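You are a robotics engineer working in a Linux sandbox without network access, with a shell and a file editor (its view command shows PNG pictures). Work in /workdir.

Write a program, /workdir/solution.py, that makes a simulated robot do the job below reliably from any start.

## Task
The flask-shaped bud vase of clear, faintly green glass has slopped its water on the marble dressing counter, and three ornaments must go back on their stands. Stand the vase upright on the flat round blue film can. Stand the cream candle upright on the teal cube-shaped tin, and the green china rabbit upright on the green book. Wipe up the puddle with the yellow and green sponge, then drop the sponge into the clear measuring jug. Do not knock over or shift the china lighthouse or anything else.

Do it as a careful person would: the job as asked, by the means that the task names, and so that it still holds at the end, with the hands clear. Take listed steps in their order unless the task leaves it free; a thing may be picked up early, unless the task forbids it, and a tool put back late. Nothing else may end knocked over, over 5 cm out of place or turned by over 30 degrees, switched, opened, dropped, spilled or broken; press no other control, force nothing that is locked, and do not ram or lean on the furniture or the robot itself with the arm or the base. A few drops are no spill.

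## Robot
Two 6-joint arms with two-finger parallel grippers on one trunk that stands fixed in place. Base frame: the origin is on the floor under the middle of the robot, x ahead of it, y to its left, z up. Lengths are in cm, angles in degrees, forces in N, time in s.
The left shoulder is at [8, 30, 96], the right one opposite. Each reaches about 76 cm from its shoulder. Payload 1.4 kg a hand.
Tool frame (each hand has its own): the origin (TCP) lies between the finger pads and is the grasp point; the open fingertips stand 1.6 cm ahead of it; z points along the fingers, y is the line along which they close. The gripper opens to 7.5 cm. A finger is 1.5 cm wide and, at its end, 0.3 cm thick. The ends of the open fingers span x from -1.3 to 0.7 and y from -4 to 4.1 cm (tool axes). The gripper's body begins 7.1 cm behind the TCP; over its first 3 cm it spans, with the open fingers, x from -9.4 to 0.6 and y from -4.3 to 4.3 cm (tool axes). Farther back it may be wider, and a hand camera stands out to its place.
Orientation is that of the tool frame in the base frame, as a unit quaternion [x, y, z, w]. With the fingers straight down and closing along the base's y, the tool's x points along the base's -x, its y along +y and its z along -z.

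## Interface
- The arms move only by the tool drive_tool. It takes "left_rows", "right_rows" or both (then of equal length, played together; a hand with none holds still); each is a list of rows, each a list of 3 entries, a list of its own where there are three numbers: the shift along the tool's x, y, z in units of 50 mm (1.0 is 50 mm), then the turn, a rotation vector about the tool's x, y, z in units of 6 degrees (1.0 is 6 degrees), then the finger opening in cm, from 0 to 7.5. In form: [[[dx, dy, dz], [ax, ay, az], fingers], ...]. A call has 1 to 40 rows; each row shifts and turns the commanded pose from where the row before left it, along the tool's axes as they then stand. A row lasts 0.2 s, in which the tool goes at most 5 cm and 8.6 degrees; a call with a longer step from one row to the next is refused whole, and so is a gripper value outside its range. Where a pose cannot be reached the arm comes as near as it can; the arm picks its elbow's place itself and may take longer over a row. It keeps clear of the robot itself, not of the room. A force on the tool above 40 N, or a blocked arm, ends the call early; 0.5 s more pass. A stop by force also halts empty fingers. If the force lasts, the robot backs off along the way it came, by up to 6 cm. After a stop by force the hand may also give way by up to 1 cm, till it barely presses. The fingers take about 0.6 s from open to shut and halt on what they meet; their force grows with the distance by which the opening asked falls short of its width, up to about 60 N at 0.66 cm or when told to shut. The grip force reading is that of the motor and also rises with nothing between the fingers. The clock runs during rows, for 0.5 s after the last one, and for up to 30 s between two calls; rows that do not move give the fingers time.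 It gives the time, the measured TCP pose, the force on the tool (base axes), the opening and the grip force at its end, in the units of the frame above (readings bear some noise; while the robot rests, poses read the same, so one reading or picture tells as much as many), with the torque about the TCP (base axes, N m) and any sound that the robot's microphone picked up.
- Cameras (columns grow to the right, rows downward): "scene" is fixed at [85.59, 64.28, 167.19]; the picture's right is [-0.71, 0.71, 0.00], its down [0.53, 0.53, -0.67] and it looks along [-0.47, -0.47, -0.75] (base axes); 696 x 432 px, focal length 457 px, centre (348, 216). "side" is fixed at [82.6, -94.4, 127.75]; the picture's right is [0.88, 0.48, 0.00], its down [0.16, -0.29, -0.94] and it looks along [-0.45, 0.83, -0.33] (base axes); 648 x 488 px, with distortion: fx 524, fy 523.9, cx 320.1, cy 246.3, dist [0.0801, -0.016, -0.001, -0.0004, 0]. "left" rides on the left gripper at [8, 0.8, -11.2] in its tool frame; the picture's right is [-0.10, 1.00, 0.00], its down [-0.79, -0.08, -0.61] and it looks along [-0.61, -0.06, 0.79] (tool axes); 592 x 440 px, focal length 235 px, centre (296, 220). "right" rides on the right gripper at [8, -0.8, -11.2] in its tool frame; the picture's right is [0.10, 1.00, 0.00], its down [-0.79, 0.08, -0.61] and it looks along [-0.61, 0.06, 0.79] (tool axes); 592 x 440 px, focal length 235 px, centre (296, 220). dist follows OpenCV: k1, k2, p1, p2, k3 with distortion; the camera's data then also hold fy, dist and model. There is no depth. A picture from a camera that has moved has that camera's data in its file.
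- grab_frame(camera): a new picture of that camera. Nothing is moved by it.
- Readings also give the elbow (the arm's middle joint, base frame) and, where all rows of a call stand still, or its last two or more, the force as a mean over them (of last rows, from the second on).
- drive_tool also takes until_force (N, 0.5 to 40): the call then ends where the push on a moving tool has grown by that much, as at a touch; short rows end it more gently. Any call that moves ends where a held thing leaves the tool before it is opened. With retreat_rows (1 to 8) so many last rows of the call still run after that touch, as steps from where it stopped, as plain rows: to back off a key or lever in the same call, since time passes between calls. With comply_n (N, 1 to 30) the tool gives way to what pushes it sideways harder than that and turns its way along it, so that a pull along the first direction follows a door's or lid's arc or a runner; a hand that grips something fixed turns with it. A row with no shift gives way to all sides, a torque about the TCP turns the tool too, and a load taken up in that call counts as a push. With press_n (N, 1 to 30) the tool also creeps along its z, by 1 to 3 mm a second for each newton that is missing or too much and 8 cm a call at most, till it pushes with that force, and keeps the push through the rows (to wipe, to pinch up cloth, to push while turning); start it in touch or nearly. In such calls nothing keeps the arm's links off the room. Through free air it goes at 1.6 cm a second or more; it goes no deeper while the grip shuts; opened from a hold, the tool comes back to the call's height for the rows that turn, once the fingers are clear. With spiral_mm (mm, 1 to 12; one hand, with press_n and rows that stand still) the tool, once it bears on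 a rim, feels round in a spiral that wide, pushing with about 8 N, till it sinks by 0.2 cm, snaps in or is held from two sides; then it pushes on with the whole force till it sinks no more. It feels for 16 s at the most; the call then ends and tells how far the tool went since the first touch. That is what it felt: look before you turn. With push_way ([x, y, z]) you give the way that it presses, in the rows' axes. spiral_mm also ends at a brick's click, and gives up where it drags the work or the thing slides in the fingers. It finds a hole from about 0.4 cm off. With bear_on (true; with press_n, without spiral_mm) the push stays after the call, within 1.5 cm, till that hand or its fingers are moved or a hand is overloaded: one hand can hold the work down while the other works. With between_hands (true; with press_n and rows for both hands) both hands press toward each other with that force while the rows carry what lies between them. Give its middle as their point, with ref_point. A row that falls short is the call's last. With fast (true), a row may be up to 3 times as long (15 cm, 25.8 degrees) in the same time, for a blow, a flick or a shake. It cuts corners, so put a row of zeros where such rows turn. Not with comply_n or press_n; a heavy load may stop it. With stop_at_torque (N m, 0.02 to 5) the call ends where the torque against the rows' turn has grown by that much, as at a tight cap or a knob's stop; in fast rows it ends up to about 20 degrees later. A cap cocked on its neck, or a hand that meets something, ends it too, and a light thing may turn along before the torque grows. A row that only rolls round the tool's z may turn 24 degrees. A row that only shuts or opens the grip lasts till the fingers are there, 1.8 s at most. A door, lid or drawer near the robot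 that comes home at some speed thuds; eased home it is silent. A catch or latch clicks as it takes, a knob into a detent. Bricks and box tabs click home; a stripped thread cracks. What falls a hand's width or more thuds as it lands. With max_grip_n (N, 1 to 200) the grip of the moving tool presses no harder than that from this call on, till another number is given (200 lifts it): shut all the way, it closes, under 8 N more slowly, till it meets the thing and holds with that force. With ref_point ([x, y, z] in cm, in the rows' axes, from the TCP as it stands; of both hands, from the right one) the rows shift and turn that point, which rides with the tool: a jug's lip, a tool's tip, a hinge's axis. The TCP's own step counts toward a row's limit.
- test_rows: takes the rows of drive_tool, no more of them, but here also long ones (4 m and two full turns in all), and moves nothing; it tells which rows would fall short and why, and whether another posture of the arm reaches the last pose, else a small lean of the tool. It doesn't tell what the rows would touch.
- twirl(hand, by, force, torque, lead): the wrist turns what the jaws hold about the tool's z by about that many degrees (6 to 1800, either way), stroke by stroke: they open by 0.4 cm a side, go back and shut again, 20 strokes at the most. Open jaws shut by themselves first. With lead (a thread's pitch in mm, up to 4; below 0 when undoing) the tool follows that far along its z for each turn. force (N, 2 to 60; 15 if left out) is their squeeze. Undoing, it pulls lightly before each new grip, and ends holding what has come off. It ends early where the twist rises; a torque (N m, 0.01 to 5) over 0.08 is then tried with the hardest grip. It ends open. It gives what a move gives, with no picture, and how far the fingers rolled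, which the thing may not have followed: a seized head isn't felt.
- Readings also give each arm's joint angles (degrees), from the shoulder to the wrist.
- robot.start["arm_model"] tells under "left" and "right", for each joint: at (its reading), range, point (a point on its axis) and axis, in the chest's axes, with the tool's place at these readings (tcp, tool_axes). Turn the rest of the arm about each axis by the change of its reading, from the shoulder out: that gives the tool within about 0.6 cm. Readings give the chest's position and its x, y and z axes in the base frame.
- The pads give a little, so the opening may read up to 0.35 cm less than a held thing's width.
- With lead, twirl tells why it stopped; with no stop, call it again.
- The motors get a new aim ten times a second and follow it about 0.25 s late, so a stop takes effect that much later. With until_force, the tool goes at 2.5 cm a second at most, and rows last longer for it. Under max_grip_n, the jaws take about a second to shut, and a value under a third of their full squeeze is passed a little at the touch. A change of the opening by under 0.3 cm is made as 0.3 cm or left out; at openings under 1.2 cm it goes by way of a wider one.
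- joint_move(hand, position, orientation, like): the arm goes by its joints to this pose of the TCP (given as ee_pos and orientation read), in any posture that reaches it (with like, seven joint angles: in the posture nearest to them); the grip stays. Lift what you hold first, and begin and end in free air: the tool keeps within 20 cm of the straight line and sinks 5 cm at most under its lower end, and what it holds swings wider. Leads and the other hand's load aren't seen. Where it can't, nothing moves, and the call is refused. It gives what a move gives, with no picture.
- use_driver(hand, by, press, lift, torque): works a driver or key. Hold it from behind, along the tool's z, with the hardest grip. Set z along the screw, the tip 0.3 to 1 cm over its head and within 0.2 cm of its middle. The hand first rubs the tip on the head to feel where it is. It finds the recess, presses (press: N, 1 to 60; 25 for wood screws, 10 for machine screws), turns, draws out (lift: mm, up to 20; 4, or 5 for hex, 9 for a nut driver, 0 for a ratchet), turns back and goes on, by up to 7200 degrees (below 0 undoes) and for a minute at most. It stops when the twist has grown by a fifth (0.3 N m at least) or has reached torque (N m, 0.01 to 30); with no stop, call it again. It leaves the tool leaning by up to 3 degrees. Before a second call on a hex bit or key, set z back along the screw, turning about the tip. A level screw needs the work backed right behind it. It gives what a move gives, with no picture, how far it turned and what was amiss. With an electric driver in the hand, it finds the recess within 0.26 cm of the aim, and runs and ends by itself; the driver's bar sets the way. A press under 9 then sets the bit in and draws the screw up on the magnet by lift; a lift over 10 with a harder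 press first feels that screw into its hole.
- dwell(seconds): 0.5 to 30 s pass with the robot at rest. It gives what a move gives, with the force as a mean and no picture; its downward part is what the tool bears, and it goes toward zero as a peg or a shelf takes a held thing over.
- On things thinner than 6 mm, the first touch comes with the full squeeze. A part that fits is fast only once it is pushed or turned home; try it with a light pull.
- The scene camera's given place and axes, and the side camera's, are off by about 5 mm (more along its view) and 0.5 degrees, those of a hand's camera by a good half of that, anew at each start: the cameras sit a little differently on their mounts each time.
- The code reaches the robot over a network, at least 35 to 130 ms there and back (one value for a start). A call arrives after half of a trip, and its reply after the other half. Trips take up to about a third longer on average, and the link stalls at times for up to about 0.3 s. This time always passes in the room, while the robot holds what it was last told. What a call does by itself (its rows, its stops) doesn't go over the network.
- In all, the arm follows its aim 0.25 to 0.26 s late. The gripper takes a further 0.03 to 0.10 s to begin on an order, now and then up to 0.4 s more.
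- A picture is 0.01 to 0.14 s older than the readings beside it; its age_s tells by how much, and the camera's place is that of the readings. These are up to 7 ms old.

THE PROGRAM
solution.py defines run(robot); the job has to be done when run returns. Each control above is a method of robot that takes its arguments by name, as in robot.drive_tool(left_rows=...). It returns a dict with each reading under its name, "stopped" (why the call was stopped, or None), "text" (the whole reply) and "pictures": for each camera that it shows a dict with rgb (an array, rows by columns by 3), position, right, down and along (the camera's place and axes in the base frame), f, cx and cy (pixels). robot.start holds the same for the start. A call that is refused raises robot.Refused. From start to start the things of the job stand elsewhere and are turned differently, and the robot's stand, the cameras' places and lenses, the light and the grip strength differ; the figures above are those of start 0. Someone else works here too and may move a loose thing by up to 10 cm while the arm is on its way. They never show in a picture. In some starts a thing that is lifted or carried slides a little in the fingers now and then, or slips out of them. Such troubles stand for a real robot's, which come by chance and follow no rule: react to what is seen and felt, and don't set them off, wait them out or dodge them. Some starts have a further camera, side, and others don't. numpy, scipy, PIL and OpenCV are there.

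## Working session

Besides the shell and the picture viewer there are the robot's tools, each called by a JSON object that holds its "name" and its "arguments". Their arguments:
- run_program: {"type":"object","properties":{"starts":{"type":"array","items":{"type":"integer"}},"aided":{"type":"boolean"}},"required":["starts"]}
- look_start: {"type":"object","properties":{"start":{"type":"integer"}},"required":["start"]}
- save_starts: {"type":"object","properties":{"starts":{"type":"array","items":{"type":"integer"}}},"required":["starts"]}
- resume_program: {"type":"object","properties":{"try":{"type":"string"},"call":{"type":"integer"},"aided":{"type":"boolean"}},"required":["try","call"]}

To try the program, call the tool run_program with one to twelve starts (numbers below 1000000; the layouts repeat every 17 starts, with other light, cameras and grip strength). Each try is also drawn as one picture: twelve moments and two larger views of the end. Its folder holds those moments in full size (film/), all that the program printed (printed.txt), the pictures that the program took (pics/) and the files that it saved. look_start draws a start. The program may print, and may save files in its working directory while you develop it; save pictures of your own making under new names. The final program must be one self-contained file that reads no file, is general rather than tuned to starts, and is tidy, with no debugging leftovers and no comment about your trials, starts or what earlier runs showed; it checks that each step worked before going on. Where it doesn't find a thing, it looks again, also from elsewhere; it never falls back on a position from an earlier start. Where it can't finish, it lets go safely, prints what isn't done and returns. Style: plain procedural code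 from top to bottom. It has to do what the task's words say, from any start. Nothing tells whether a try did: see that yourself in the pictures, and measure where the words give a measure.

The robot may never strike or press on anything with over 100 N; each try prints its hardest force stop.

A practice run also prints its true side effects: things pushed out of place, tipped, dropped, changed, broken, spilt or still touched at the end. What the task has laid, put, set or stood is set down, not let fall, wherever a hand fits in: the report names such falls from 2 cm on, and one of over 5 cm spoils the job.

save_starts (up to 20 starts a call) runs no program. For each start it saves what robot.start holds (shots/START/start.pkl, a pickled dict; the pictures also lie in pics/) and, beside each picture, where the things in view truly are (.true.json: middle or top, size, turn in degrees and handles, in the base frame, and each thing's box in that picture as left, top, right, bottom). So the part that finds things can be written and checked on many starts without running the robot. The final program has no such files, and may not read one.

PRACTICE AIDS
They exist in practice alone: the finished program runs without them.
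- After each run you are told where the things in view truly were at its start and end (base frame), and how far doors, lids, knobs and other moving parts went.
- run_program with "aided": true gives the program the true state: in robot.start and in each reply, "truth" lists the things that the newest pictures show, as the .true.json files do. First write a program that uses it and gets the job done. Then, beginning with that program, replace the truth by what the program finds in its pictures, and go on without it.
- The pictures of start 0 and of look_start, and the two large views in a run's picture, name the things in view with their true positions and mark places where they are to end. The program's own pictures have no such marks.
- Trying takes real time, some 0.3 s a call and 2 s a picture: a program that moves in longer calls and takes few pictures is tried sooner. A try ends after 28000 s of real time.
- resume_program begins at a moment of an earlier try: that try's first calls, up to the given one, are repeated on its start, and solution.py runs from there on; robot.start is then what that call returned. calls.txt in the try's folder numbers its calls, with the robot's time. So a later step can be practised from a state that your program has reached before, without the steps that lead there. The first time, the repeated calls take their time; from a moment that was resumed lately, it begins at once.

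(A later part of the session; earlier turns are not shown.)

```bash
cd /workdir && sed -n 330,600p src/b_see.py
```

```text
        return points, normals, np.zeros(0), np.zeros(0)
    scale = view['f'] / depth_of(view, points)
    steps = np.linspace(-1, 1, 41) * (np.maximum(reach * scale, 2) + 1.5)[:, None]
    rays = project(view, points)[:, None] + steps[..., None] * normals[:, None]
    seen = sample(open_mask(view, hiding(view, name, belief[name])), rays).min(1) > .5
    colour = sample(paint(view, name), rays)
    level = np.clip(colour[:, :14].mean(1, keepdims=True) / 2, .3, .5)
    run = np.cumsum(colour - level, 1)
    k, row = run.argmax(1), np.arange(len(points))
    offsets = (steps[row, k] + steps[row, np.minimum(k + 1, 40)]) / 2
    clear = (run[row, k] > .2 * (k + 1)) & (run[row, k] - run[:, -1] > .15 * (40 - k))
    good = seen & clear & (k > 3) & (k < 37)
    if reach < .7:
        slope = np.linalg.norm(np.diff(sample(view['rgb'].astype(np.float32), rays), axis=1), axis=2)
        halfway = (steps[:, 1:] + steps[:, :-1]) / 2
        weight = (slope * np.exp(-.5 * ((halfway - offsets[:, None]) / 1.5) ** 2)) ** 3 + 1e-9
        offsets = (weight * halfway).sum(1) / weight.sum(1)
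    return points[good], normals[good], offsets[good], scale[good]


def nudge(change, views):
    """Move all beliefs by their share of a change."""
    for name, slot in SLOT.items():
        if name in belief:
            step = make_pose(change[slot][:3], change[slot][3:])
            if name in SHAPES or name == 'counter':
                place = place_of(name) + step[:3, 3]
                belief[name] = step @ belief[name]
                belief[name][:3, 3] = place
            else:
                belief[name] = belief[name] @ step
    for view in views:
        aim(view)


def refine(views, names, moved):
    """Fit cameras and things to the outlines: an iterated Kalman step. moved is the change so far."""
    prior = np.linalg.inv(memory['cover'])
    for reach in (1.5, 1.2, .9, .6, .45, .35):
        normal, pull = prior.copy(), -prior @ moved
        for view, shown in zip(views, names):
            for name in shown:
                points, normals, offsets, scale = edge_offsets(view, name, reach)
                if len(points) < 5:
                    continue
                ahead = project(view, points[:, None] + .01 * np.eye(3)) - project(view, points)[:, None]
                slope = np.einsum('nij,nj->ni', ahead, normals) / .01
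                axes, pivot = view['pivot'][:3, :3], view['pivot'][:3, 3]
                rows = np.zeros((len(points), len(moved)))
                rows[:, SLOT[name]] = np.c_[slope, np.cross(points - place_of(name), slope)]
                rows[:, SLOT[view['camera']]] = -np.c_[slope @ axes, np.cross(points - pivot, slope) @ axes]
                noise = np.hypot(.5, .06 * scale)
                weight = 1 / (1 + (offsets / np.maximum(reach * scale / 2.5, noise)) ** 2)
                weight *= min(.5, (8 if name == 'counter' else 20) / len(points)) / noise ** 2
                normal += rows.T @ (rows * weight[:, None])
                pull += rows.T @ (offsets * weight)
        change = np.linalg.solve(normal, pull)
        nudge(change, views)
        moved = moved + change
    memory['cover'] = np.linalg.inv(normal)


def carried(name):
    return any(thing == name for thing, _ in holding.values())


def fit_at(view, name):
    """The thing's score within a little of where it is believed to be, and how much of it shows."""
    shifts = grid(*[[-.6, -.3, 0, .3, .6]] * 2, [0])
    score, shown = match(view, name, belief[name], shifts, open_mask(view, hiding(view, name, belief[name])))
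    k = np.argmax(score)
    return score[k] / max(shown[k], .05), shown[k]


def settle(views):
    """Bring the beliefs into line with the views, by the things that are where they should be."""
    moved = np.zeros(len(memory['cover']))
    for view in views:
        if view['camera'] in SIDE:
            moved[SLOT[view['camera']]] = register(view)
    nudge(moved, views)
    names = [['counter'] + [name for name in known_things() if name not in ('jug', 'lighthouse')
                            and not carried(name) and fit_at(view, name)[0] > .15] for view in views]
    refine(views, names, moved)


def adopt(name, pose, spread=1.0):
    """Believe anew that the thing stands in this pose."""
    belief[name] = pose
    doubt(name, (spread, spread, .03), (.1, .1, 8 if name in PERIOD else .1), afresh=True)


def find_mount(hand, pictures):
    """Find the hand camera's true seat from where its own open fingers show."""
    view = make_view(hand, pictures[-1])
    view['eye'] = view['seat']
    light = np.mean([p['rgb'].mean(2) / np.percentile(p['rgb'], 90) for p in pictures], 0).astype(np.float32)
    shifts = grid(*[np.arange(-.9, .91, .075)] * 3)
    score = -.02 * (shifts ** 2).sum(1)
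    for side in (1, -1):
        corners = (FINGER_EDGE + [0, reading[hand + '_width'] / 2, 0]) * [1, side, 1]
        for a, b, count in zip(corners, corners[1:], (10, 3, 3, 2, 6, 4, 4)):
            along = project(view, b) - project(view, a)
            outward = side * along[::-1] * [1, -1] / np.linalg.norm(along)
            pixels = project(view, np.linspace(a, b, 2 * count + 1)[1::2] - shifts[:, None])
            score += (sample(light, pixels + outward) - sample(light, pixels - outward)).sum(1) / 64
    mount[hand] = shifts[np.argmax(score)]


def find_all(views):
    """Find the counter and the things: first in the fixed cameras, then in all views together."""
    fixed = [view for view in views if view['camera'] == 'scene']
    if 'counter' not in belief:
        belief['counter'] = search('counter', fixed, make_pose([40, 0, COUNTER_Z]), (16, 0))[0]
        doubt('counter', (1, .01, .02), (.02, .02, 1), afresh=True)
    for group, names in ((fixed, ('book', 'can', 'tin', 'sponge', 'vase')), (views, SHAPES)):
        for name in names:
            pose, score, _ = search_counter(name, group)
            belief.pop(name, None)
            if score > .25:
                adopt(name, pose)
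        settle(views)




# ---------------------------------------------------------------- keeping track

def grab(cameras):
    """New views from those of the cameras that there are."""
    views = []
    for camera in cameras:
        if camera in robot.start['pictures']:
            views.append(make_view(camera, robot.grab_frame(camera=camera)['pictures'][camera]))
    return views


def evidence(views, name):
    """The thing's score where it is believed to be, over all views, and how much of it shows."""
    scores, shown = np.array([fit_at(view, name) for view in views]).T
    return scores @ shown / max(shown.sum(), .5), shown.sum()


def follow(views, name):
    """Find a thing again that is no longer where it was. True if it has been moved."""
    score, shown = evidence(views, name)
    if shown < .5 and name not in memory['lost']:
        return False
    memory['usual'][name] = max(score, memory['usual'].get(name, .6))
    if score > .7 * memory['usual'][name]:
        memory['lost'].discard(name)
        return False
    levels = {COUNTER_Z: 12, place_of(name)[2]: 4} if place_of(name)[2] > COUNTER_Z + 1 else {COUNTER_Z: 12}
    pose, best, _ = max((search(name, views, make_pose([*place_of(name)[:2], z]), (reach, reach))
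                         for z, reach in levels.items()), key=lambda found: found[1])
    if best < .5 and score < .25:
        far_pose, far_best, _ = search_counter(name, views)
        if far_best > best + .15:
            pose, best = far_pose, far_best
    note('   follow', name, 'was %.2f/%.2f new %.2f' % (score, shown, best), (pose[:3, 3] - place_of(name)).round(1))  #DBG
    moved = best > max(.3, score + .12 + .15 / max(shown, .5))
    if moved:
        adopt(name, pose)
    if moved or score > .2:
        memory['lost'].discard(name)
    elif score < .05 and shown > .8:
        memory['lost'].add(name)
    return moved


def track_held(hand, views):
    """See how the thing now sits in the hand: it may have slid or swung between the pads."""
    name, seat = holding[hand]
    tool = true_pose(hand)
    belief[name] = tool @ seat
    doubt(name, .15, .7, afresh=True)
    x, y, z = tool[:3, :3].T
    slips = np.array([np.r_[.3 * x, 0, 0, 0], np.r_[.3 * z, 0, 0, 0], np.r_[.4 * UP, 0, 0, 0],
                      np.radians(2.5) * np.r_[np.cross(y, place_of(name) - tool[:3, 3]), y]])
    memory['cover'][SLOT[name], SLOT[name]] += slips.T @ slips
    refine(views, [[name]] * len(views), np.zeros(len(memory['cover'])))
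    holding[hand] = name, np.linalg.inv(true_pose(hand)) @ belief[name]


def look(*cameras):
    """Take pictures and bring the beliefs up to date."""
    views = grab(cameras)
    for name in known_things():
        doubt(name, (.06, .06, 0), 0)
    settle(views)
    if len(views) > 1 and any([follow(views, name) for name in known_things() if not carried(name)]):
        settle(views)
    for hand in holding:
        track_held(hand, views)
    report(views)  #DBG
    return views


def look_round(*hands):
    return look(*hands, 'scene', 'side')


# ---------------------------------------------------------------- the puddle

CELL = .25


def counter_cells():
    """The front part of the counter as an array of points."""
    ahead, along = np.arange(.8, 25, CELL), np.arange(-35, 45, CELL)
    return apply(belief['counter'], grid(ahead, along, [0])).reshape(len(ahead), len(along), 3)


def wetness(views, cells, scale):
    """For each cell, how wet it looks: 1 is as much darker and bluer as water is than the dry marble
    within about scale cm."""
    total, weight = np.zeros(cells.shape[:2]), np.zeros(cells.shape[:2])
    for view in views:
        pixels = project(view, cells)
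        red, blue, light = sample(view['colour'], pixels).transpose(2, 0, 1)
        seen = (sample(open_mask(view, known_things()), pixels) > .9) & (depth_of(view, cells) > 3)
        seen &= (np.hypot(red, blue) < .12) & (light > -.6)
        seen = cv2.erode(seen.astype(np.uint8), np.ones((5, 5), np.uint8)).astype(np.float32)
        signs = cv2.GaussianBlur(np.dstack([(blue - red) / .02, -light / .06]), (0, 0), 1)
        dry = seen
        for _ in range(4):
            excess = signs - (cv2.GaussianBlur(signs * dry[..., None], (0, 0), scale / CELL)
                              / (cv2.GaussianBlur(dry, (0, 0), scale / CELL)[..., None] + 1e-6))
            wet, in_shade = excess.min(2), excess.max(2) > 3
            dry = seen * np.clip(1.3 - 3 * wet, .01, 1) * ~in_shade
        steepness = (view['eye'][2, 3] - COUNTER_Z) / np.linalg.norm(cells - view['eye'][:3, 3], axis=2)
        total += np.clip(wet, -.3, 1.2) * seen * ~in_shade * steepness ** 2
        weight += seen * steepness ** 2
    for name in known_things():
        if place_of(name)[2] < COUNTER_Z + 1:
            total *= np.linalg.norm(cells - place_of(name), axis=2) > GIRTH[name] + min(2.5, HEIGHT[name] / 2)
    return total / (weight + 1e-6), weight > 0


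def patches(mask):
    """The mask without its specks and thin lines."""
    return cv2.morphologyEx(mask.astype(np.uint8), cv2.MORPH_OPEN, np.ones((3, 3), np.uint8)) > 0


def widened(mask, by):
    return cv2.distanceTransform((~mask).astype(np.uint8), cv2.DIST_L2, 3) * CELL < by


def find_puddle(views):
    """The puddle as a mask of cells, or None: unlike shadows, it is the same compact patch in all looks."""
    cells = counter_cells()
    wet, _ = wetness(views, cells, 4.5)
    memory['wet'].append(wet)
    core, round_about = (cv2.blur(np.mean(memory['wet'], 0), (size, size), borderType=cv2.BORDER_CONSTANT)
                         for size in (23, 55))
    middle = np.unravel_index(np.argmax(core - round_about), core.shape)
    mask = patches(wet > .55 * core[middle]) & (np.linalg.norm(cells - cells[middle], axis=2) < 8)
    _, labels = cv2.connectedComponents(widened(mask, .6).astype(np.uint8))
    mask &= labels == labels[middle]
    note('   puddle', cells[middle].round(1), 'core %.2f' % core[middle], 'area', mask.sum() * CELL ** 2)  #DBG
    return mask if core[middle] > .35 and mask.any() else None


def water_left(views, puddle):
    """What is still wet in and round the puddle, and the share of the puddle that shows."""
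    wet, seen = wetness(views, counter_cells(), 2.5)
    mask = patches(wet > .5) & widened(puddle, 4)
    note('   water left', mask.sum() * CELL ** 2, 'seen %.2f' % seen[puddle].mean())  #DBG
    return mask, seen[puddle].mean()
```

```bash
cd /workdir && cat src/c_move.py
```

```text
# ---------------------------------------------------------------- reach and room

UPPER_ARM, FOREARM = 26.4, 25.22
# What a thing takes up, as upright prisms: half length, half width, corner radius, height.
BULK = {
    'book': [(6.25, 9, 0, 2.5)],
    'can': [(0, 0, 6.6, 1.9)],
    'tin': [(4, 4, .5, 8)],
    'sponge': [(4.5, 3, 0, 3.2)],
    'rabbit': [(0, 0, 3.5, 7.5), (0, 0, 2, 10.1)],
    'vase': [(0, 0, 3.4, 5), (0, 0, 2.2, 13)],
    'candle': [(0, 0, 2.6, 10.6)],
    'lighthouse': [(0, 0, 3, 1.5), (0, 0, 2.2, 12.7)],
    'jug': [(0, 0, 6, 14.5)],
}
JUG_HANDLE = (0, 0, 10.2, 12.5)     # it is hard to see, so it is taken to be on any side
# The clutter at the back of the counter: how far behind the front edge it begins, how high it is.
CLUTTER = [(28, 7), (34, 22)]
# The hand as balls (x, y, z, radius) in the tool frame; a finger's y counts from its inner face.
FINGER_BALLS = np.array([[-.1, .1, 1, .7], [-.6, 0, -.4, 1.1], [-1.2, 0, -2.3, 1.6],
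                         [-.8, .9, -4.8, 1.6], [-3.6, .9, -5, 1.6], [-6, .9, -6.8, 1.6]])
BODY_BALLS = np.vstack([grid([-7.6, -4.3, -1], [-2.8, 0, 2.8], [-8.6], [2]),
                        [[-4.4, 0, -12.5, 3.2], [-4.4, 0, -17, 3.2], [-10.5, 0, -17, 4], [-4.4, 0, -23, 4.5],
                         [3, 0, -12.5, 1.5], [8.3, 0, -11.8, 2.4]]])
IMPOSSIBLE = 100


def joint_room(hand, poses):
    """How many degrees the joints have to spare at these poses; below zero is out of reach."""
    poses = poses @ np.linalg.inv(belief[hand])
    x, z = poses[..., :3, 0], poses[..., :3, 2]
    wrist = poses[..., :3, 3] - 16.61 * z - 4.43 * x - [6, 30 * SIDE[hand], 96]
    radius = np.hypot(wrist[..., 0], wrist[..., 1])
    out = wrist * [1, 1, 0] / radius[..., None]
    pitch = np.arctan2((z * out).sum(-1), z[..., 2]) % (2 * np.pi)
    swing = np.arcsin((z * np.cross(UP, out)).sum(-1))
    level = out * np.cos(pitch)[..., None] - UP * np.sin(pitch)[..., None]
    roll = np.arctan2((np.cross(level, x) * z).sum(-1), (level * x).sum(-1))
    ahead, above = radius - 2 - 7.41 * np.sin(pitch), wrist[..., 2] - 7.41 * np.cos(pitch)
    stretch = (ahead ** 2 + above ** 2 - UPPER_ARM ** 2 - FOREARM ** 2) / (2 * UPPER_ARM * FOREARM)
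    elbow = np.arccos(np.clip(stretch, -1, 1))
    shoulder = np.arctan2(ahead, above) - np.arctan2(FOREARM * np.sin(elbow), UPPER_ARM + FOREARM * np.cos(elbow))
    flex = pitch - shoulder - elbow - np.radians(13.75)
    elbow, flex, swing, roll = np.abs(np.degrees([elbow, flex, swing, roll]))
    return np.min([elbow / 2 - 9 - 100 * np.maximum(stretch - 1, 0), 150 - elbow,
                   88 - flex, 70 - swing, 116 - roll, 3 * (radius - 8)], 0)


def outside(a, b):
    """The signed distance from a corner, given the signed distances from its two faces."""
    return np.hypot(np.maximum(a, 0), np.maximum(b, 0)) + np.minimum(np.maximum(a, b), 0)


def gap_to(name, points, prisms=None):
    x, y, z = np.moveaxis(apply(np.linalg.inv(belief[name]), points), -1, 0)
    return np.min([outside(outside(abs(x) - length, abs(y) - width) - radius, abs(z - top / 2) - top / 2)
                   for length, width, radius, top in prisms or BULK[name]], 0)


def hand_balls(opening):
    finger = FINGER_BALLS + [0, opening / 2, 0, 0]
    return np.vstack([finger, finger * [1, -1, 1, 1], BODY_BALLS])


def thing_balls(name, pose):
    points = np.vstack(SHAPES[name])
    points = points[::len(points) // 30 | 1]
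    return np.c_[apply(pose, points), np.zeros(len(points))]


def clearance(poses, balls, leave_out=()):
    """At each pose, the least gap between the balls and what stands about."""
    points = np.einsum('...ij,kj->...ki', poses[..., :3, :3], balls[:, :3]) + poses[..., None, :3, 3]
    back, height, radius = points[..., 0] - place_of('counter')[0], points[..., 2] - COUNTER_Z, balls[:, 3]
    gaps = [outside(start - back, height - top) - radius for start, top in CLUTTER]
    gaps += [gap_to(name, points) - radius for name in known_things()
             if name not in leave_out and not carried(name)]
    gaps.append(2.5 * (outside(-back, height) - radius))
    if 'jug' in belief:
        gaps.append(np.maximum(gap_to('jug', points, [JUG_HANDLE]) - radius, .6))
    return np.min(gaps, 0).min(-1)


def strain(room):
    return (np.clip(15 - room, 0, 60) / 6) ** 2


def price(hand, poses, balls, leave_out=()):
    """What speaks against each pose: little room in the joints, or little room round the hand."""
    gap, room = clearance(poses, balls, leave_out), joint_room(hand, poses)
    return np.maximum(3.5 - gap, 0) ** 2 / 2 + strain(room) + IMPOSSIBLE * ((gap < .2) | (room < 3))


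def bent_ways(hand, start, goal, bends):
    """Ways from start to goal, each bent at two stops: by share, rise, pull, swerve and lean."""
    knots = np.concatenate([np.zeros_like(bends[:, :1]), bends, np.zeros_like(bends[:, :1])], 1)
    knots[:, -1, 0] = 1
    blend = np.maximum(0, 1 - np.abs(np.linspace(0, 3, 25)[:, None] - np.arange(4)))
    share, rise, pull, swerve, lean = np.moveaxis(blend @ knots, -1, 0)[..., None]
    places = start[:3, 3] + share * (goal[:3, 3] - start[:3, 3])
    out = (places - [6, 30 * SIDE[hand], 0]) * [1, 1, 0]
    out /= np.linalg.norm(out, axis=-1, keepdims=True)
    across = np.cross(UP, out)
    turns = (Rotation.from_rotvec((-np.radians(lean) * across).reshape(-1, 3)) * Rotation.from_matrix(start[:3, :3])
             * Rotation.from_rotvec((share * turn_between(start, goal)).reshape(-1, 3)))
    ways = np.tile(np.eye(4), (*places.shape[:2], 1, 1))
    ways[..., :3, :3] = turns.as_matrix().reshape(*places.shape, 3)
    ways[..., :3, 3] = places + rise * UP - pull * out + swerve * across
    return ways


def find_way(hand, goal):
    """A short way with room to spare, or None. What is held stays upright, low and over the counter."""
    balls, leaning = hand_balls(reading[hand + '_width']), 12
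    if hand in holding:
        balls, leaning = np.vstack([balls, thing_balls(*holding[hand])]), 3
    draw = np.random.default_rng(len(reading['text']))
    best = np.array([[.25, 0, 0, 0, 0], [.75, 0, 0, 0, 0]])
    for spread in (1, 1, 1, .5, .3, .15):
        bends = best + spread * draw.standard_normal((50, 2, 5)) * [.2, 7, 7, 4, leaning]
        bends[0] = best
        bends[..., 0] = np.clip(bends[..., 0], 0, 1)
        bends[..., 4] = np.clip(bends[..., 4], -3 * leaning, 3 * leaning)
        ways = bent_ways(hand, true_pose(hand), goal, bends)
        prices = price(hand, ways, balls)
        if hand in holding:
            foot = (ways @ holding[hand][1])[..., :3, 3] - place_of('counter')
            prices += .1 * foot[..., 2] + np.clip(5 - foot[..., 0], 0, 6) ** 2 / 4
        steps = np.linalg.norm(np.diff(ways[..., :3, 3], axis=1), axis=-1)
        total = ((prices[:, 1:] + 1) * (steps + .3)).sum(1) + .1 * np.abs(bends[..., 4]).sum(1)
        k = np.argmin(total)
        best = bends[k]
    note('   way', hand, goal[:3, 3].round(1), 'worst %.1f' % prices[k, 4:].max())  #DBG
    return ways[k, 2::2] if prices[k, 4:].max() < IMPOSSIBLE else None


# ---------------------------------------------------------------- moving

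def put_at(name, spot):
    """Expect the thing, turned as it is, to stand upright on the spot; a look has to confirm it."""
    axes = belief[name][:3, :3]
    adopt(name, make_pose(spot, UP * np.arctan2(axes[1, 0], axes[0, 0])), .5)
    memory['lost'].add(name)


def send(rows, **options):
    """Play rows for one or both hands. False if they were cut short."""
    before = {hand: read_pose(hand) for hand in rows}
    count = max(map(len, rows.values()))
    for some in rows.values():
        some += [[[0, 0, 0], [0, 0, 0], some[-1][2]]] * (count - len(some))
    for first in range(0, count, 40):
        reading.update(robot.drive_tool(**{hand + '_rows': some[first:first + 40]
                                           for hand, some in rows.items()}, **options))
        stopped, short = reading['stopped'] or '', 'out of reach' in reading['text']
        if stopped or short:
            note('   stopped:', stopped or 'FAIL out of reach')  #DBG
            break
    for hand, pose in before.items():
        way = np.linalg.norm(read_pose(hand)[:3, 3] - pose[:3, 3])
        way += np.degrees(np.linalg.norm(turn_between(pose, read_pose(hand)))) / 3
        doubt_hand(hand, way + 30 * short)
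        if hand in holding:
            name, seat = holding[hand]
            belief[name] = true_pose(hand) @ seat
            if 'left the tool' in stopped or reading[hand + '_width'] < 1.5:
                note('   DROPPED', name, place_of(name).round(1))  #DBG
                del holding[hand]
                halfway = (pose @ belief[hand] @ seat + belief[name])[:2, 3] / 2
                put_at(name, [*halfway, COUNTER_Z])
    return not (stopped or short)


def rows_along(hand, way, pace):
    rows, last = [], read_pose(hand)
    for goal in way:
        for pose in between(last, goal @ np.linalg.inv(belief[hand]), pace, min(8, 3 * pace)):
            shift = last[:3, :3].T @ (pose[:3, 3] - last[:3, 3])
            turn = np.degrees(turn_between(last, pose))
            rows.append([(shift / 5).tolist(), (turn / 6).tolist(), memory['opening'][hand]])
            last = pose
    return rows


def drive(hand, way, pace, **options):
    """Take the hand through the poses, by at most pace cm a row."""
    return send({hand: rows_along(hand, way, pace)}, **options)


def miss(hand, goal):
    """How far the hand is from the goal, in cm, with 6 degrees counted as one."""
    pose = true_pose(hand)
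    return max(np.linalg.norm(goal[:3, 3] - pose[:3, 3]), np.degrees(np.linalg.norm(turn_between(pose, goal))) / 6)


def move(hand, goal, pace=1.5, within=.3):
    """Go straight to the goal and make up for what the soft joints lag; False if held up."""
    if joint_room(hand, goal) < -1:
        return False
    added = 0
    for attempt in range(6):
        added += miss(hand, goal) * (attempt > 0)
        if miss(hand, goal) < within or added > 4:
            break
        if not drive(hand, [goal], pace):
            return False
    return miss(hand, goal) < within + .8


def rise(hand, by):
    """Lift the hand, and draw it in as far as its reach asks."""
    pose = true_pose(hand)
    inward = ([6, 30 * SIDE[hand], 0] - pose[:3, 3]) * [1, 1, 0]
    goals = np.array([shifted(pose, by * UP + share * inward) for share in np.arange(0, .1, .02)])
    move(hand, goals[np.argmax(np.minimum(joint_room(hand, goals), 3))], 1, within=1.5)


def travel(hand, goal):
    """Go round whatever is in the way to the goal; False if there is no way or it was held up."""
    if miss(hand, goal) > 2:
        way = find_way(hand, goal)
        if way is None or not drive(hand, way, 2.5 if hand in holding else 3.5):
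            return False
    return move(hand, goal, within=.8)


def set_fingers(hand, opening, **options):
    memory['opening'][hand] = opening
    send({hand: [[[0, 0, 0], [0, 0, 0], opening]] * 3}, **options)


def backed(pose, distance):
    return pose @ make_pose([0, 0, -distance])
```

```bash
cd /workdir && cat src/d_job.py
```

```text
# ---------------------------------------------------------------- looking about

def home_pose(hand):
    return tool_pose([26, 32 * SIDE[hand], 106], -10 * SIDE[hand], 22) @ belief[hand]


def viewing_pose(hand, y):
    """A pose high over the counter's edge, at y or as near as the hand gets, for its camera to look."""
    y = SIDE[hand] * max(y * SIDE[hand], 6)
    return tool_pose([33, y, 108], (y - 30 * SIDE[hand]) * 1.2, 22) @ belief[hand]


def go_home(hand):
    for _ in range(3):
        if travel(hand, home_pose(hand)):
            break
        rise(hand, 3)


def survey():
    """Raise both hands over the counter's edge and find everything."""
    send({hand: rows_along(hand, [shifted(read_pose(hand), [-2, 0, 9])], 3) for hand in SIDE})
    send({hand: rows_along(hand, [viewing_pose(hand, 23 * SIDE[hand])], 3) for hand in SIDE})
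    views = []
    for hand in SIDE:
        picture = robot.grab_frame(camera=hand)['pictures'][hand]
        find_mount(hand, [robot.start['pictures'][hand], picture])
        views.append(make_view(hand, picture))
    send({hand: rows_along(hand, [home_pose(hand)], 3) for hand in SIDE})
    views += grab(['scene', 'side'])
    find_all(views)
    memory['puddle'] = find_puddle(views)
    report(views)  #DBG


def unseen(names):
    return [name for name in names if name not in belief or name in memory['lost']]


def locate(*names):
    """Make sure of where these things are, if need be by looking again from other places."""
    for left, right in ((30, -30), (10, -45), (45, -10), (20, -20)):
        if not unseen(names):
            break
        travel('left', viewing_pose('left', left))
        travel('right', viewing_pose('right', right))
        views = look_round(*SIDE)
        for name in SHAPES:
            if name not in belief:
                pose, score, _ = search_counter(name, views)
                note('   locate', name, '%.2f' % score, pose[:3, 3].round(1))  #DBG
                if score > .25:
                    adopt(name, pose)
        for hand in SIDE:
            go_home(hand)
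    return not unseen(names)


# ---------------------------------------------------------------- taking a thing

# Per thing: height of the grasp, least and greatest width in the grip, squeeze in N, and how
# far the hand stands back from the grasp while its fingers are still clear of the thing.
HOLD = {'vase': (9, 2.4, 4.6, 25, 7.5), 'candle': (6.5, 4.4, 5.7, 25, 7.5),
        'rabbit': (3, 3.9, 5.9, 25, 9), 'sponge': (2.5, 2.5, 6.2, 10, 5)}
PAD_OFFSET = .5     # the pads' middle lies this far from the TCP, to the tool's -x
PALM = 6.3          # a held thing may reach this far back between the fingers


def grasps_of(name):
    """The ways to hold the thing, as tool poses in its own frame, and a price for each."""
    headings = {'rabbit': grid([0, 180], [-24, -12, 0, 12, 24]).sum(1), 'sponge': [0, 180]}
    options = grid(headings.get(name, np.arange(0, 360, 10)), np.arange(0, 71, 7),
                   [0, -8, 8, -16, 16] if name in headings else [0])
    poses, prices = [], []
    for heading, tilt, lean in options:
        pose = tool_pose(UP * HOLD[name][0], heading, tilt) @ make_pose([PAD_OFFSET, 0, 0], [np.radians(lean), 0, 0])
        shallow = max(0, -PALM - apply(np.linalg.inv(pose), np.vstack(SHAPES[name]))[:, 2].min())
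        askew = abs((heading + 90) % 180 - 90) if name in headings else 0
        slant = tilt / 12 if name == 'sponge' else (tilt - 30) / 22
        poses.append(backed(pose, shallow))
        prices.append(2 * shallow + (lean / 9) ** 2 + (askew / 20) ** 2 + slant ** 2)
    return np.array(poses), np.array(prices)


def setting_poses(pose, spot):
    """The poses in which a thing may stand on the spot, and a price for turning it so far."""
    spins = np.arange(-90, 91, 10)
    yaw = np.arctan2(pose[1, 0], pose[0, 0])
    return np.array([make_pose(spot, UP * (yaw + np.radians(spin))) for spin in spins]), (spins / 70) ** 2


def price_at(hand, name, poses):
    """The price of the hand at these poses round the thing, backed off from it, and lifting it."""
    distance = HOLD[name][4]
    stages = [poses, backed(poses, distance / 2), backed(poses, distance + 3), shifted(poses, 4 * UP)]
    return np.max([price(hand, stage, hand_balls(OPEN), [name]) for stage in stages], 0)


def choose_grasp(name, pose, spot, sweep=()):
    """The least price for taking the thing from the pose to the spot, with its hand and grasp.

    The hand should also be able to shift it from the spot by each step of the sweep.
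    """
    grasps, own_prices = grasps_of(name)
    goals, spin_prices = setting_poses(pose, spot)
    best = (np.inf, None, None)
    for hand in SIDE:
        prices = own_prices + price_at(hand, name, pose @ grasps)
        able = np.flatnonzero(prices < IMPOSSIBLE)
        if len(able):
            ends = goals @ grasps[able, None]
            strains = [strain(joint_room(hand, shifted(ends, step))) / 2 for step in sweep]
            prices = prices[able] + (price_at(hand, name, ends) + sum(strains) + spin_prices).min(1)
            if prices.min() < best[0]:
                best = (prices.min(), hand, grasps[able[prices.argmin()]])
    return best


def close_in(hand, name, grasp):
    """Bring the open fingers round the thing, looking on the way; False if it moves or is lost."""
    planned, distance = belief[name].copy(), HOLD[name][4]
    if not travel(hand, backed(planned @ grasp, distance + 3)):
        return False
    for stop in (distance, distance / 2, 0, 0):
        doubt(name, (.3, .3, 0), (0, 0, 3 if name in PERIOD else 0))
        if stop == distance or evidence(look(hand), name)[0] < .35:
            look_round(hand)
        swung = np.degrees(np.linalg.norm(turn_between(planned, belief[name])))
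        if name in memory['lost'] or np.linalg.norm(place_of(name) - planned[:3, 3]) > 2 or swung > 20:
            note('   abort: moved', (place_of(name) - planned[:3, 3]).round(1), 'swung %.0f' % swung)  #DBG
            return False
        goal = backed(belief[name] @ grasp, stop)
        off = apply(np.linalg.inv(goal), true_pose(hand)[:3, 3])
        if stop < distance and np.hypot(*off[:2]) > .6 and not move(hand, backed(goal, -off[2])):
            return False
        if not move(hand, goal):
            return False
    return True


def take(hand, name, grasp):
    """Grip the thing and lift it a little; False if that fails."""
    height, narrowest, widest, squeeze, _ = HOLD[name]
    if not close_in(hand, name, grasp):
        note('   FAIL close_in', name)  #DBG
        return False
    tell('before grip', hand)  #DBG
    set_fingers(hand, 0, max_grip_n=squeeze)
    tell('gripped', hand)  #DBG
    if not narrowest < reading[hand + '_width'] < widest:
        note('   FAIL width', name)  #DBG
        return False
    seat = np.linalg.inv(true_pose(hand)) @ belief[name]
    seat[1, 3] -= apply(seat, UP * height)[1]
    holding[hand] = name, seat
    rise(hand, 3.5)
    tell('lifted', hand)  #DBG
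    if hand in holding:
        look_round(hand)
    return hand in holding


def withdraw(hand, name):
    """Open the fingers and draw them back from the thing."""
    if memory['opening'][hand] < OPEN:
        set_fingers(hand, OPEN)
    if name in belief and gap_to(name, true_pose(hand)[:3, 3]) < 4:
        rear = apply(np.linalg.inv(true_pose(hand)) @ belief[name], np.vstack(SHAPES[name]))[:, 2].min()
        drive(hand, [backed(true_pose(hand), np.clip(4.5 - rear, 2, HOLD[name][4] + 3))], 1.5)


# ---------------------------------------------------------------- setting it down

def top_of(name):
    return apply(belief[name], UP * HEIGHT[name])


def holding_pose(hand, pose):
    """The hand's pose that puts the held thing in this pose."""
    return pose @ np.linalg.inv(holding[hand][1])


def bring_over(hand, where):
    """Carry the held thing to just over the spot that where() gives, which may move meanwhile."""
    name = holding[hand][0]
    for _ in range(5):
        goals, spin_prices = setting_poses(belief[name], where())
        goal = goals[np.argmin(price_at(hand, name, holding_pose(hand, goals)) + spin_prices)]
        for height in (3.5, 1.6):
            pose = holding_pose(hand, shifted(goal, height * UP))
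            arrived = travel(hand, pose) if height > 2 else move(hand, pose, 1, within=.5)
            tell('over', hand)  #DBG
            if hand not in holding:
                return False
            look_round(hand)
            if not arrived or np.linalg.norm(where() - goal[:3, 3]) > 1.5:
                break
            goal[:3, 3] = where()
        else:
            if np.linalg.norm((where() - place_of(name))[:2]) > .8:
                move(hand, shifted(true_pose(hand), (where() - place_of(name)) * [1, 1, 0]), 1, within=.5)
            return hand in holding
    return False


def lower(hand, level):
    """Lower the held thing till the surface at this level bears it and the hand hardly sinks."""
    name, stalled = holding[hand][0], 0
    for _ in range(25):
        gap = place_of(name)[2] - level
        step = np.clip(gap, .6, 1.2)
        drive(hand, [shifted(true_pose(hand), -step * UP)], .6)
        tell('lower %.2f' % (place_of(name)[2] - level), hand)  #DBG
        new_gap = place_of(name)[2] - level
        stalled = stalled + step if gap - new_gap < step / 4 else 0
        if hand not in holding or new_gap < -.4 or stalled > (.5 if new_gap < .25 else 3):
            break


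def let_go(hand, level):
    """Set the held thing down where it is, draw back and look at it; False if it fell."""
    name = holding[hand][0]
    lower(hand, level)
    held = hand in holding
    if held:
        drive(hand, [shifted(true_pose(hand), .5 * UP)], .5)
        tell('eased', hand)  #DBG
        holding.pop(hand, None)
        put_at(name, [*place_of(name)[:2], level])
    withdraw(hand, name)
    look_round(hand)
    return held


def free_places(name):
    """Places on the front of the counter, and the room there from other things and the puddle."""
    spots = grid(np.arange(6, 20, 2) + place_of('counter')[0], np.arange(-44, 45, 2), [COUNTER_Z])
    room = [gap_to(other, spots + UP) for other in known_things() if other != name]
    if memory['puddle'] is not None:
        room.append(np.linalg.norm(spots[:, None] - counter_cells()[memory['puddle']], axis=2).min(1) + 2)
    return spots, np.min(room, 0)


def put_aside(hand):
    """Set the held thing down on the nearest free part of the counter."""
    name = holding[hand][0]
    spots, room = free_places(name)
    spot = spots[np.argmin(np.linalg.norm(spots - place_of(name), axis=1) + 5 * np.maximum(8 - room, 0))]
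    bring_over(hand, lambda: spot)
    if hand in holding:
        let_go(hand, COUNTER_Z)


# ---------------------------------------------------------------- the ornaments

STAND_OF = {'vase': 'can', 'candle': 'tin', 'rabbit': 'book'}


def is_on_stand(name):
    stand = STAND_OF[name]
    return not unseen([name]) and stand in belief and np.linalg.norm(place_of(name) - top_of(stand)) < 2.2


def relay_spot(name, goal):
    """A free spot where one hand can leave the thing for the other, and the price of both ways."""
    spots, room = free_places(name)
    merit = np.minimum(room, 9) - .15 * np.abs(spots[:, 1]) - .1 * spots[:, 0]
    best = (np.inf, None)
    for _ in range(6):
        spot = spots[merit.argmax()]
        there = shifted(belief[name], spot - place_of(name))
        cost = (choose_grasp(name, belief[name], spot)[0] + choose_grasp(name, there, goal)[0]
                + 3 * max(0, 6.5 - room[merit.argmax()]))
        if cost < best[0]:
            best = (cost, spot)
        merit[np.linalg.norm(spots - spot, axis=1) < 4.5] = -np.inf
    return best


def stand_up(name):
    """Stand the ornament on its stand, with further tries till it has been set down and seen there."""
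    stand, set_down = STAND_OF[name], False
    for _ in range(7):
        if not locate(name, stand) or set_down and is_on_stand(name):
            return
        cost, hand, grasp = choose_grasp(name, belief[name], top_of(stand))
        relay_cost, spot = relay_spot(name, top_of(stand)) if cost > 12 else (np.inf, None)
        relay = relay_cost + 6 < cost
        if relay:
            cost, hand, grasp = choose_grasp(name, belief[name], spot)
        if cost > IMPOSSIBLE:
            note('FAIL no grasp', name)  #DBG
            return
        tell_plan(name, hand, cost, grasp, spot if relay else None)  #DBG
        if take(hand, name, grasp) and bring_over(hand, lambda: spot if relay else top_of(stand)):
            set_down = let_go(hand, COUNTER_Z if relay else top_of(stand)[2]) and not relay
        elif hand in holding:
            put_aside(hand)
        withdraw(hand, name)
        go_home(hand)
        look_round(hand)


# ---------------------------------------------------------------- the sponge

def wiping_way(hand, wet):
    """Poses of the sponge that take it to and fro over the wet points, clear of all else."""
    low, high = wet.min(0), wet.max(0)
    middle, half = (low + high) / 2, (high - low) / 2
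    lanes = np.linspace(-1, 1, int(half[0] / 1.7) + 1) * max(half[0] - 1.5, 0) * (half[0] >= 1.7)
    stroke = np.linspace(-1, 1, 9) * max(half[1] + .5, 4)
    wanted = np.vstack([grid([x], stroke[::(-1) ** k], [0]) for k, x in enumerate(lanes)])
    shifts = grid(np.arange(-9, 9.1, .75), np.arange(-12, 12.1, .75), [0])
    best = (np.inf, None)
    for goal, spin_price in zip(*setting_poses(belief['sponge'], middle)):
        rim = apply(goal, grid([-4.5, -2, 2, 4.5], [-3, 0, 3], [1])) + shifts[:, None]
        room = np.min([gap_to(other, rim).min(1) for other in known_things() if other != 'sponge'], 0)
        prices = price(hand, holding_pose(hand, shifted(goal, shifts)), hand_balls(4.5))
        prices += IMPOSSIBLE * ((room < 1.2) | (middle[0] + shifts[:, 0] < place_of('counter')[0] + 4))
        chosen = (np.linalg.norm(wanted[:, None] - shifts, axis=2) + prices / 6).argmin(1)
        under = np.abs((wet[::3, None] - middle - shifts[chosen]) @ goal[:3, :2]) < [3.7, 2.2]
        cost = prices[chosen].max() + spin_price + 60 * (1 - under.all(2).any(1).mean())
        if cost < best[0]:
            best = (cost, shifted(goal, shifts[chosen]))
    note('   wipe cost %.1f' % best[0], middle.round(1), half.round(1), len(lanes))  #DBG
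    return best[1] if best[0] < IMPOSSIBLE else None


def wipe(hand, wet):
    """Rub the held sponge over the wet points and back, lightly pressed down."""
    way = wiping_way(hand, wet)
    if way is None or not travel(hand, holding_pose(hand, shifted(way[0], 3 * UP))):
        return
    look_round(hand)
    way = wiping_way(hand, wet)
    if way is None or not travel(hand, holding_pose(hand, shifted(way[0], 1.5 * UP))):
        return
    lower(hand, COUNTER_Z + .3)
    tool, start = true_pose(hand), place_of('sponge').copy()
    for poses in (way, way[::-1]):
        if hand in holding:
            level = shifted(tool, UP * (true_pose(hand) - tool)[2, 3])
            drive(hand, [shifted(level, (pose[:3, 3] - start) * [1, 1, 0]) for pose in poses], 2,
                  press_n=3, push_way=(-tool[2, :3]).tolist())
            tell('wiped', hand)  #DBG
    if hand in holding:
        rise(hand, 4)


def wipe_dry(hand, puddle, aside):
    """Wipe, hold the sponge aside and look, till no water shows. True once it is dry."""
    wet, other = puddle, 'right' if hand == 'left' else 'left'
    for _ in range(4):
        wipe(hand, counter_cells()[wet])
        if hand in holding:
            travel(hand, holding_pose(hand, aside))
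        if hand not in holding:
            return False
        travel(other, viewing_pose(other, counter_cells()[puddle][:, 1].mean() + 14 * SIDE[other]))
        views = look(other)
        go_home(other)
        left_over, shown = water_left(views + look_round(hand), puddle)
        if shown > .9:
            if left_over.sum() * CELL ** 2 < .7:
                return True
            wet = left_over
    return False


def dropping_pose(hand):
    """The hand's pose that holds the sponge end down in the mouth of the jug."""
    options = grid(np.arange(-60, 91, 10), np.arange(30, 81, 5))
    poses = np.array([tool_pose([0, 0, 0], *option) for option in options])
    corners = np.array([apply(pose @ holding[hand][1], SHAPES['sponge'][0]) for pose in poses])
    middles = corners.mean(1)
    poses[:, :3, 3] = top_of('jug') + 3 * UP - middles * [1, 1, 0]
    girth = np.linalg.norm((corners - middles[:, None])[..., :2], axis=2).max(1)
    prices = 3 * girth + sum(price(hand, shifted(poses, lift * UP), hand_balls(OPEN)) for lift in (0, 5))
    note('   drop', options[prices.argmin()], 'price %.1f girth %.1f' % (prices.min(), girth[prices.argmin()]))  #DBG
    return poses[prices.argmin()]


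def drop_in_jug(hand):
    """Let the held sponge fall into the jug from its mouth."""
    for _ in range(5):
        goal = dropping_pose(hand)
        for lift in (5, 3, 0):
            jug = place_of('jug').copy()
            arrived = travel(hand, shifted(goal, 5 * UP)) if lift == 5 else move(hand, shifted(goal, lift * UP), 1, .5)
            if hand not in holding:
                return
            views = look_round(hand)
            adopt('jug', search('jug', views, belief['jug'], (1.2, 1.2), .3)[0], .3)
            if not arrived or 'jug' in memory['lost'] or np.linalg.norm(place_of('jug') - jug) > 1.5:
                break
            off = (top_of('jug') - middle_of('sponge')) * [1, 1, 0]
            goal[:2, 3] = (true_pose(hand)[:3, 3] + off)[:2]
        else:
            tell('dropping %s' % off.round(1), hand)  #DBG
            del holding[hand]
            put_at('sponge', place_of('jug'))
            set_fingers(hand, OPEN)
            rise(hand, 5)
            return


def is_in_jug(views):
    """Whether the sponge's colours show within the jug."""
    inside = apply(belief['jug'], np.vstack([ring(z, r, 12) for z in (2, 4, 6, 8) for r in (1, 2.5, 4)]))
    filled = weight = 0
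    for view in views:
        seen = open_mask(view, [name for name in known_things() if name not in ('jug', 'sponge')])
        colour = np.maximum(paint(view, 'sponge'), paint(view, 'vase'))
        filled += sample(colour * seen, project(view, inside[None])).mean()
        weight += sample(seen, project(view, inside[None])).mean()
    note('   in jug %.2f/%.2f' % (filled / max(weight, .3), weight))  #DBG
    return filled / max(weight, .3) > .15


def locate_puddle():
    for left, right in ((23, -23), (8, -30), (30, -5)):
        travel('left', viewing_pose('left', left))
        travel('right', viewing_pose('right', right))
        puddle = find_puddle(look_round(*SIDE))
        if puddle is not None:
            memory['puddle'] = puddle
            break
    for hand in SIDE:
        go_home(hand)
    return memory['puddle']


def clean_up():
    """Wipe up the puddle and drop the sponge in the jug; whether each was seen to be done."""
    puddle, dry, in_jug = locate_puddle(), False, False
    for _ in range(6):
        if puddle is None or not locate('sponge', 'jug'):
            break
        cost, hand, grasp = choose_grasp('sponge', belief['sponge'], counter_cells()[puddle].mean(0),
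                                         grid([-4, 4], [-6, 6], [0]))
        if cost > IMPOSSIBLE:
            note('FAIL no grasp for the sponge')  #DBG
            break
        tell_plan('sponge', hand, cost, grasp, None)  #DBG
        aside = shifted(belief['sponge'], 4 * UP)
        if take(hand, 'sponge', grasp):
            dry = dry or wipe_dry(hand, puddle, aside)
        if hand in holding:
            drop_in_jug(hand)
        if hand in holding:
            put_aside(hand)
        if np.linalg.norm(place_of('sponge') - place_of('jug')) > 1:
            withdraw(hand, 'sponge')
            go_home(hand)
            look_round(hand)
            continue
        go_home(hand)
        sponge = belief.pop('sponge')
        in_jug = is_in_jug(look_round(hand))
        if in_jug:
            break
        belief['sponge'] = sponge
    return dry, in_jug


def run(the_robot):
    begin(the_robot)
    survey()
    locate(*SHAPES)
    for name in STAND_OF:
        stand_up(name)
    dry, in_jug = clean_up()
    for hand in SIDE:
        go_home(hand)
    look_round(*SIDE)
    undone = [f'the {name} is not seen on the {STAND_OF[name]}' for name in STAND_OF if not is_on_stand(name)]
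    undone += ['the counter is not seen dry'] * (not dry) + ['the sponge is not seen in the jug'] * (not in_jug)
    print('Not done: ' + '; '.join(undone) if undone else 'All done.')
```

```bash
cd /workdir && cat dev/tail.py dev/build.sh dev/replay.py dev/snap.py dev/summ.py dev/rp2.py dev/sub.py
```

```text
# ================================================================ dev wrapper
import pickle, traceback, time as _time
_KEY = dict(zip(['vase','can','candle','tin','rabbit','book','sponge','jug','lighthouse'],['green glass bud vase','film can','pillar candle','tea tin','china rabbit','book','sponge','measuring jug','china lighthouse']))
NO_SIDE = False
_LOG = []; _TRUE = {}; _HOOK = []
def note(*a): print('[%d]' % (len(_LOG) - 1), *a)
def _truth():
    out = {}
    for k, n in _KEY.items():
        if n in _TRUE:
            t = _TRUE[n]; c = np.array(t['centre'], float)
            if k == 'jug' and 'yaw' in t: c[:2] -= 1.5 * np.array([np.cos(np.radians(t['yaw'])), np.sin(np.radians(t['yaw']))])
            if k == 'rabbit' and 'yaw' in t: c[:2] -= .35 * np.array([np.cos(np.radians(t['yaw'] - 60)), np.sin(np.radians(t['yaw'] - 60))])
            out[k] = c
    return out
def tell(what, hand):
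    s = ''
    if hand in holding and _KEY[holding[hand][0]] in _TRUE:
        t = _TRUE[_KEY[holding[hand][0]]]; s = 'true %s tilt %s foot %s' % (t['centre'], t.get('tilt'), t.get('foot_top_z', t.get('top_z')))
    note('  ', what, true_pose(hand)[:3, 3].round(2), 'w', reading[hand + '_width'], 'g', reading[hand + '_grasp_force'], 'F', reading[hand + '_contact_force'], s)
def tell_plan(name, hand, cost, grasp, spot):
    pose = belief[name] @ grasp
    note('PLAN', name, hand, 'cost %.1f' % cost, 'heading %.0f tilt %.0f' % (np.degrees(np.arctan2(-pose[0, 1], pose[1, 1])), np.degrees(np.arccos(-pose[2, 2]))), '' if spot is None else spot)
def report(views):
    T = _truth(); s = ''
    for n in known_things():
        sc, sh = evidence(views, n)
        if sh > .3:
            s += ' %s:%.1f' % (n[:4], sc)
            if n in T:
                e = middle_of(n) - T[n]
                if np.linalg.norm(e) > .9 or carried(n): s += str(e.round(1)).replace(' ', ',').replace(',,', ',')
    for n in SHAPES:
        if n not in belief or n in memory['lost']: s += ' NO-' + n
    h = views[0]['camera']
    if h in SIDE: s += ' | %s %s' % (belief[h][:3, 3].round(1), np.degrees(Rotation.from_matrix(belief[h][:3, :3]).as_rotvec()).round(1))
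    if h in holding: s += ' lean %.0f' % np.degrees(np.arccos(belief[holding[h][0]][2, 2]))
    note('  look', ''.join(v['camera'][:2] for v in views), s)
    for f in _HOOK: f(views)
class _Rec:
    def __init__(self, r):
        self.r = r; self.start = r.start; self.Refused = r.Refused; self.keep(('start', {}, r.start))
        if NO_SIDE: self.start = dict(r.start, pictures={k: v for k, v in r.start['pictures'].items() if k != 'side'})
    def keep(self, item):
        _LOG.append(item)
        if isinstance(item[2], dict):
            for t in item[2].get('truth') or []: _TRUE[t['name']] = t
    def __getattr__(self, name):
        def call(**k):
            try: out = getattr(self.r, name)(**k)
            except self.Refused as e:
                self.keep((name, k, str(e))); raise
            self.keep((name, k, out)); return out
        return call
_run = run
def run(r):
    np.set_printoptions(suppress=True, linewidth=200)
    _LOG.clear(); _TRUE.clear(); t = _time.process_time()
    import sys, io
    real, sys.stdout = sys.stdout, io.StringIO()
    try: _run(_Rec(r))
    except Exception: print(traceback.format_exc())
    text, sys.stdout = sys.stdout.getvalue(), real
    if type(r).__name__ == 'Replay': print(text); return
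    open('notes.txt', 'w').write(text)
    pickle.dump(_LOG, open('log.pkl', 'wb'))
    print('\n'.join(l for l in text.split('\n') if l and (l[0] != '[' or any(w in l for w in ('DROPPED', 'FAIL')))))
    print('calls', len(_LOG), 'cpu %.0f' % (_time.process_time() - t), 'sim', reading.get('time'))
cd /workdir
cat src/[a-z]_*.py dev/tail.py > dev/sol.py
cat src/[a-z]_*.py | grep -v '#DBG' > dev/final.py
"""replay.py RUN CALL [CALL..]: replays a run with its own solution.py, draws looks that end at these calls."""
import sys, pickle, importlib.util, numpy as np, cv2
sys.path.insert(0,'/workdir/dev')
import common as C
class Stop(BaseException): pass
class Replay:
    class Refused(Exception): pass
    def __init__(s,log,last=1e9): s.log=log; s.k=0; s.start=log[0][2]; s.last=last
    def nxt(s,name,**k):
        s.k+=1
        if s.k>=len(s.log) or s.k>s.last: raise Stop()
        n,a,r=s.log[s.k]
        if n!=name or a.get('camera')!=k.get('camera'): print('DIVERGED at',s.k); raise Stop()
        if isinstance(r,str): raise s.Refused(r)
        return r
    def drive_tool(s,**k): return s.nxt('drive_tool',**k)
    def grab_frame(s,**k): return s.nxt('grab_frame',**k)
    def joint_move(s,**k): return s.nxt('joint_move',**k)
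    def dwell(s,**k): return s.nxt('dwell',**k)
def module(path):
    sp=importlib.util.spec_from_file_location('m',path); m=importlib.util.module_from_spec(sp); sp.loader.exec_module(m); return m
def overlay(m,view,k=1):
    im=cv2.resize(view['rgb'],None,fx=k,fy=k,interpolation=cv2.INTER_CUBIC)
    for n in ['counter']+m.known_things():
        pts,nr=m.edge_of(view,n,m.belief[n],60*k) if n=='counter' else m.outline(view,[m.apply(m.belief[n],p) for p in m.SHAPES[n]],70*k)
        for u in m.project(view,pts)*k:
            if 0<=u[0]<im.shape[1] and 0<=u[1]<im.shape[0]: im[int(u[1]),int(u[0])]=(255,0,0)
    return im
def play(run,last,hook,path=None):
    m=module(path or f'/workdir/runs/{run}/solution.py'); log=pickle.load(open(f'/workdir/runs/{run}/log.pkl','rb'))
    m._HOOK.append(lambda views: hook(m,len(m._LOG)-1,views))
    out=sys.stdout
    try: m.run(Replay(log,last))
    except Stop: pass
    sys.stdout=out
    return m
if __name__=='__main__':
    want={}
    for a in sys.argv[2:]:
        k,_,c=a.partition(':'); want[int(k)]=c
    ims=[]
    def hook(m,k,views):
        if k in want: ims.extend(overlay(m,v)[:440,:640] for v in views if not want[k] or v['camera'][:2] in want[k])
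    play(sys.argv[1],max(want),hook)
    C.save('a',C.grid(ims,2))
"""snap.py RUN:call ..  stores the state at the start of the look that ends at this call in /tmp/snap/RUN_call.pkl"""
import sys,os,copy
from replay import *
from multiprocessing import Pool
os.makedirs('/tmp/snap',exist_ok=True)
def one(a):
    run,*ks=a.split(':'); ks=[int(k) for k in ks]
    m=module(f'/workdir/runs/{run}/solution.py'); log=pickle.load(open(f'/workdir/runs/{run}/log.pkl','rb'))
    g=m.grab
    def grab(cams):
        views=g(cams); k=len(m._LOG)-1
        if k in ks: pickle.dump(dict(views=views,belief=m.belief,memory=m.memory,holding=m.holding,mount=m.mount,reading=m.reading,true=m._TRUE),open(f'/tmp/snap/{run}_{k}.pkl','wb'))
        return views
    m.grab=grab
    try: m.run(Replay(log,max(ks)))
    except Stop: pass
def restore(m,name):
    o=pickle.load(open(f'/tmp/snap/{name}.pkl','rb'))
    for k in ('belief','memory','holding','mount','reading'): getattr(m,k).clear(); getattr(m,k).update(o[k])
    m._TRUE.clear(); m._TRUE.update(o['true']); return o['views']
if __name__=='__main__':
    with Pool(2) as p: p.map(one,sys.argv[1:],1)
"""summ.py RUNPREFIX: the notable lines of each run's notes."""
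import sys,glob,re
for d in sorted(glob.glob(f'/workdir/runs/{sys.argv[1]}*'),key=lambda s:int(s.split('start')[1])):
    print('==',d.split('/')[-1])
    try: L=open(d+'/notes.txt').read().split('\n')
    except FileNotFoundError: continue
    out=[]
    for l in L:
        m=re.search(r'follow (\w+) was (\S+)/(\S+) new (\S+)',l)
        if m and float(m[4])<=max(.3,float(m[2])+.2) and float(m[2])>.2: continue
        if any(w in l for w in ('FAIL','DROPPED','stopped','abort','follow','locate','water left','in jug','PLAN','puddle')) or l[:1]!='[':
            out.append(re.sub(r'\s+',' ',l).replace('heading ','h').replace('tilt ','t').replace('cost ','c').replace('stopped: stopped in ','').replace('; the commanded pose is now the measured one','')[:110])
    print(' | '.join(o for o in out if o))
"""rp2.py OUT RUN:call[:cams] ..  overlays (with the robot mask in blue) for several runs"""
import sys
from replay import *
from multiprocessing import Pool
def one(a):
    run,k,*c=a.split(':'); k=int(k); ims=[]
    def hook(m,kk,views):
        if kk==k:
            for v in views:
                if c and v['camera'][:2] not in c[0]: continue
                im=overlay(m,v); e=cv2.Canny(v['robot']*255,50,100)>0; im[e]=(0,120,255)
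                cv2.putText(im,a,(4,16),0,.5,(255,255,0)); ims.append(im[:432,:592])
    play(run,k,hook); return ims
if __name__=='__main__':
    with Pool(2) as p: ims=sum(p.map(one,sys.argv[2:],1),[])
    C.save(sys.argv[1],C.grid(ims,2))
def sub(path, old, new):
    s=open('/workdir/'+path).read(); assert s.count(old)==1, (path, old, s.count(old)); open('/workdir/'+path,'w').write(s.replace(old,new))
```

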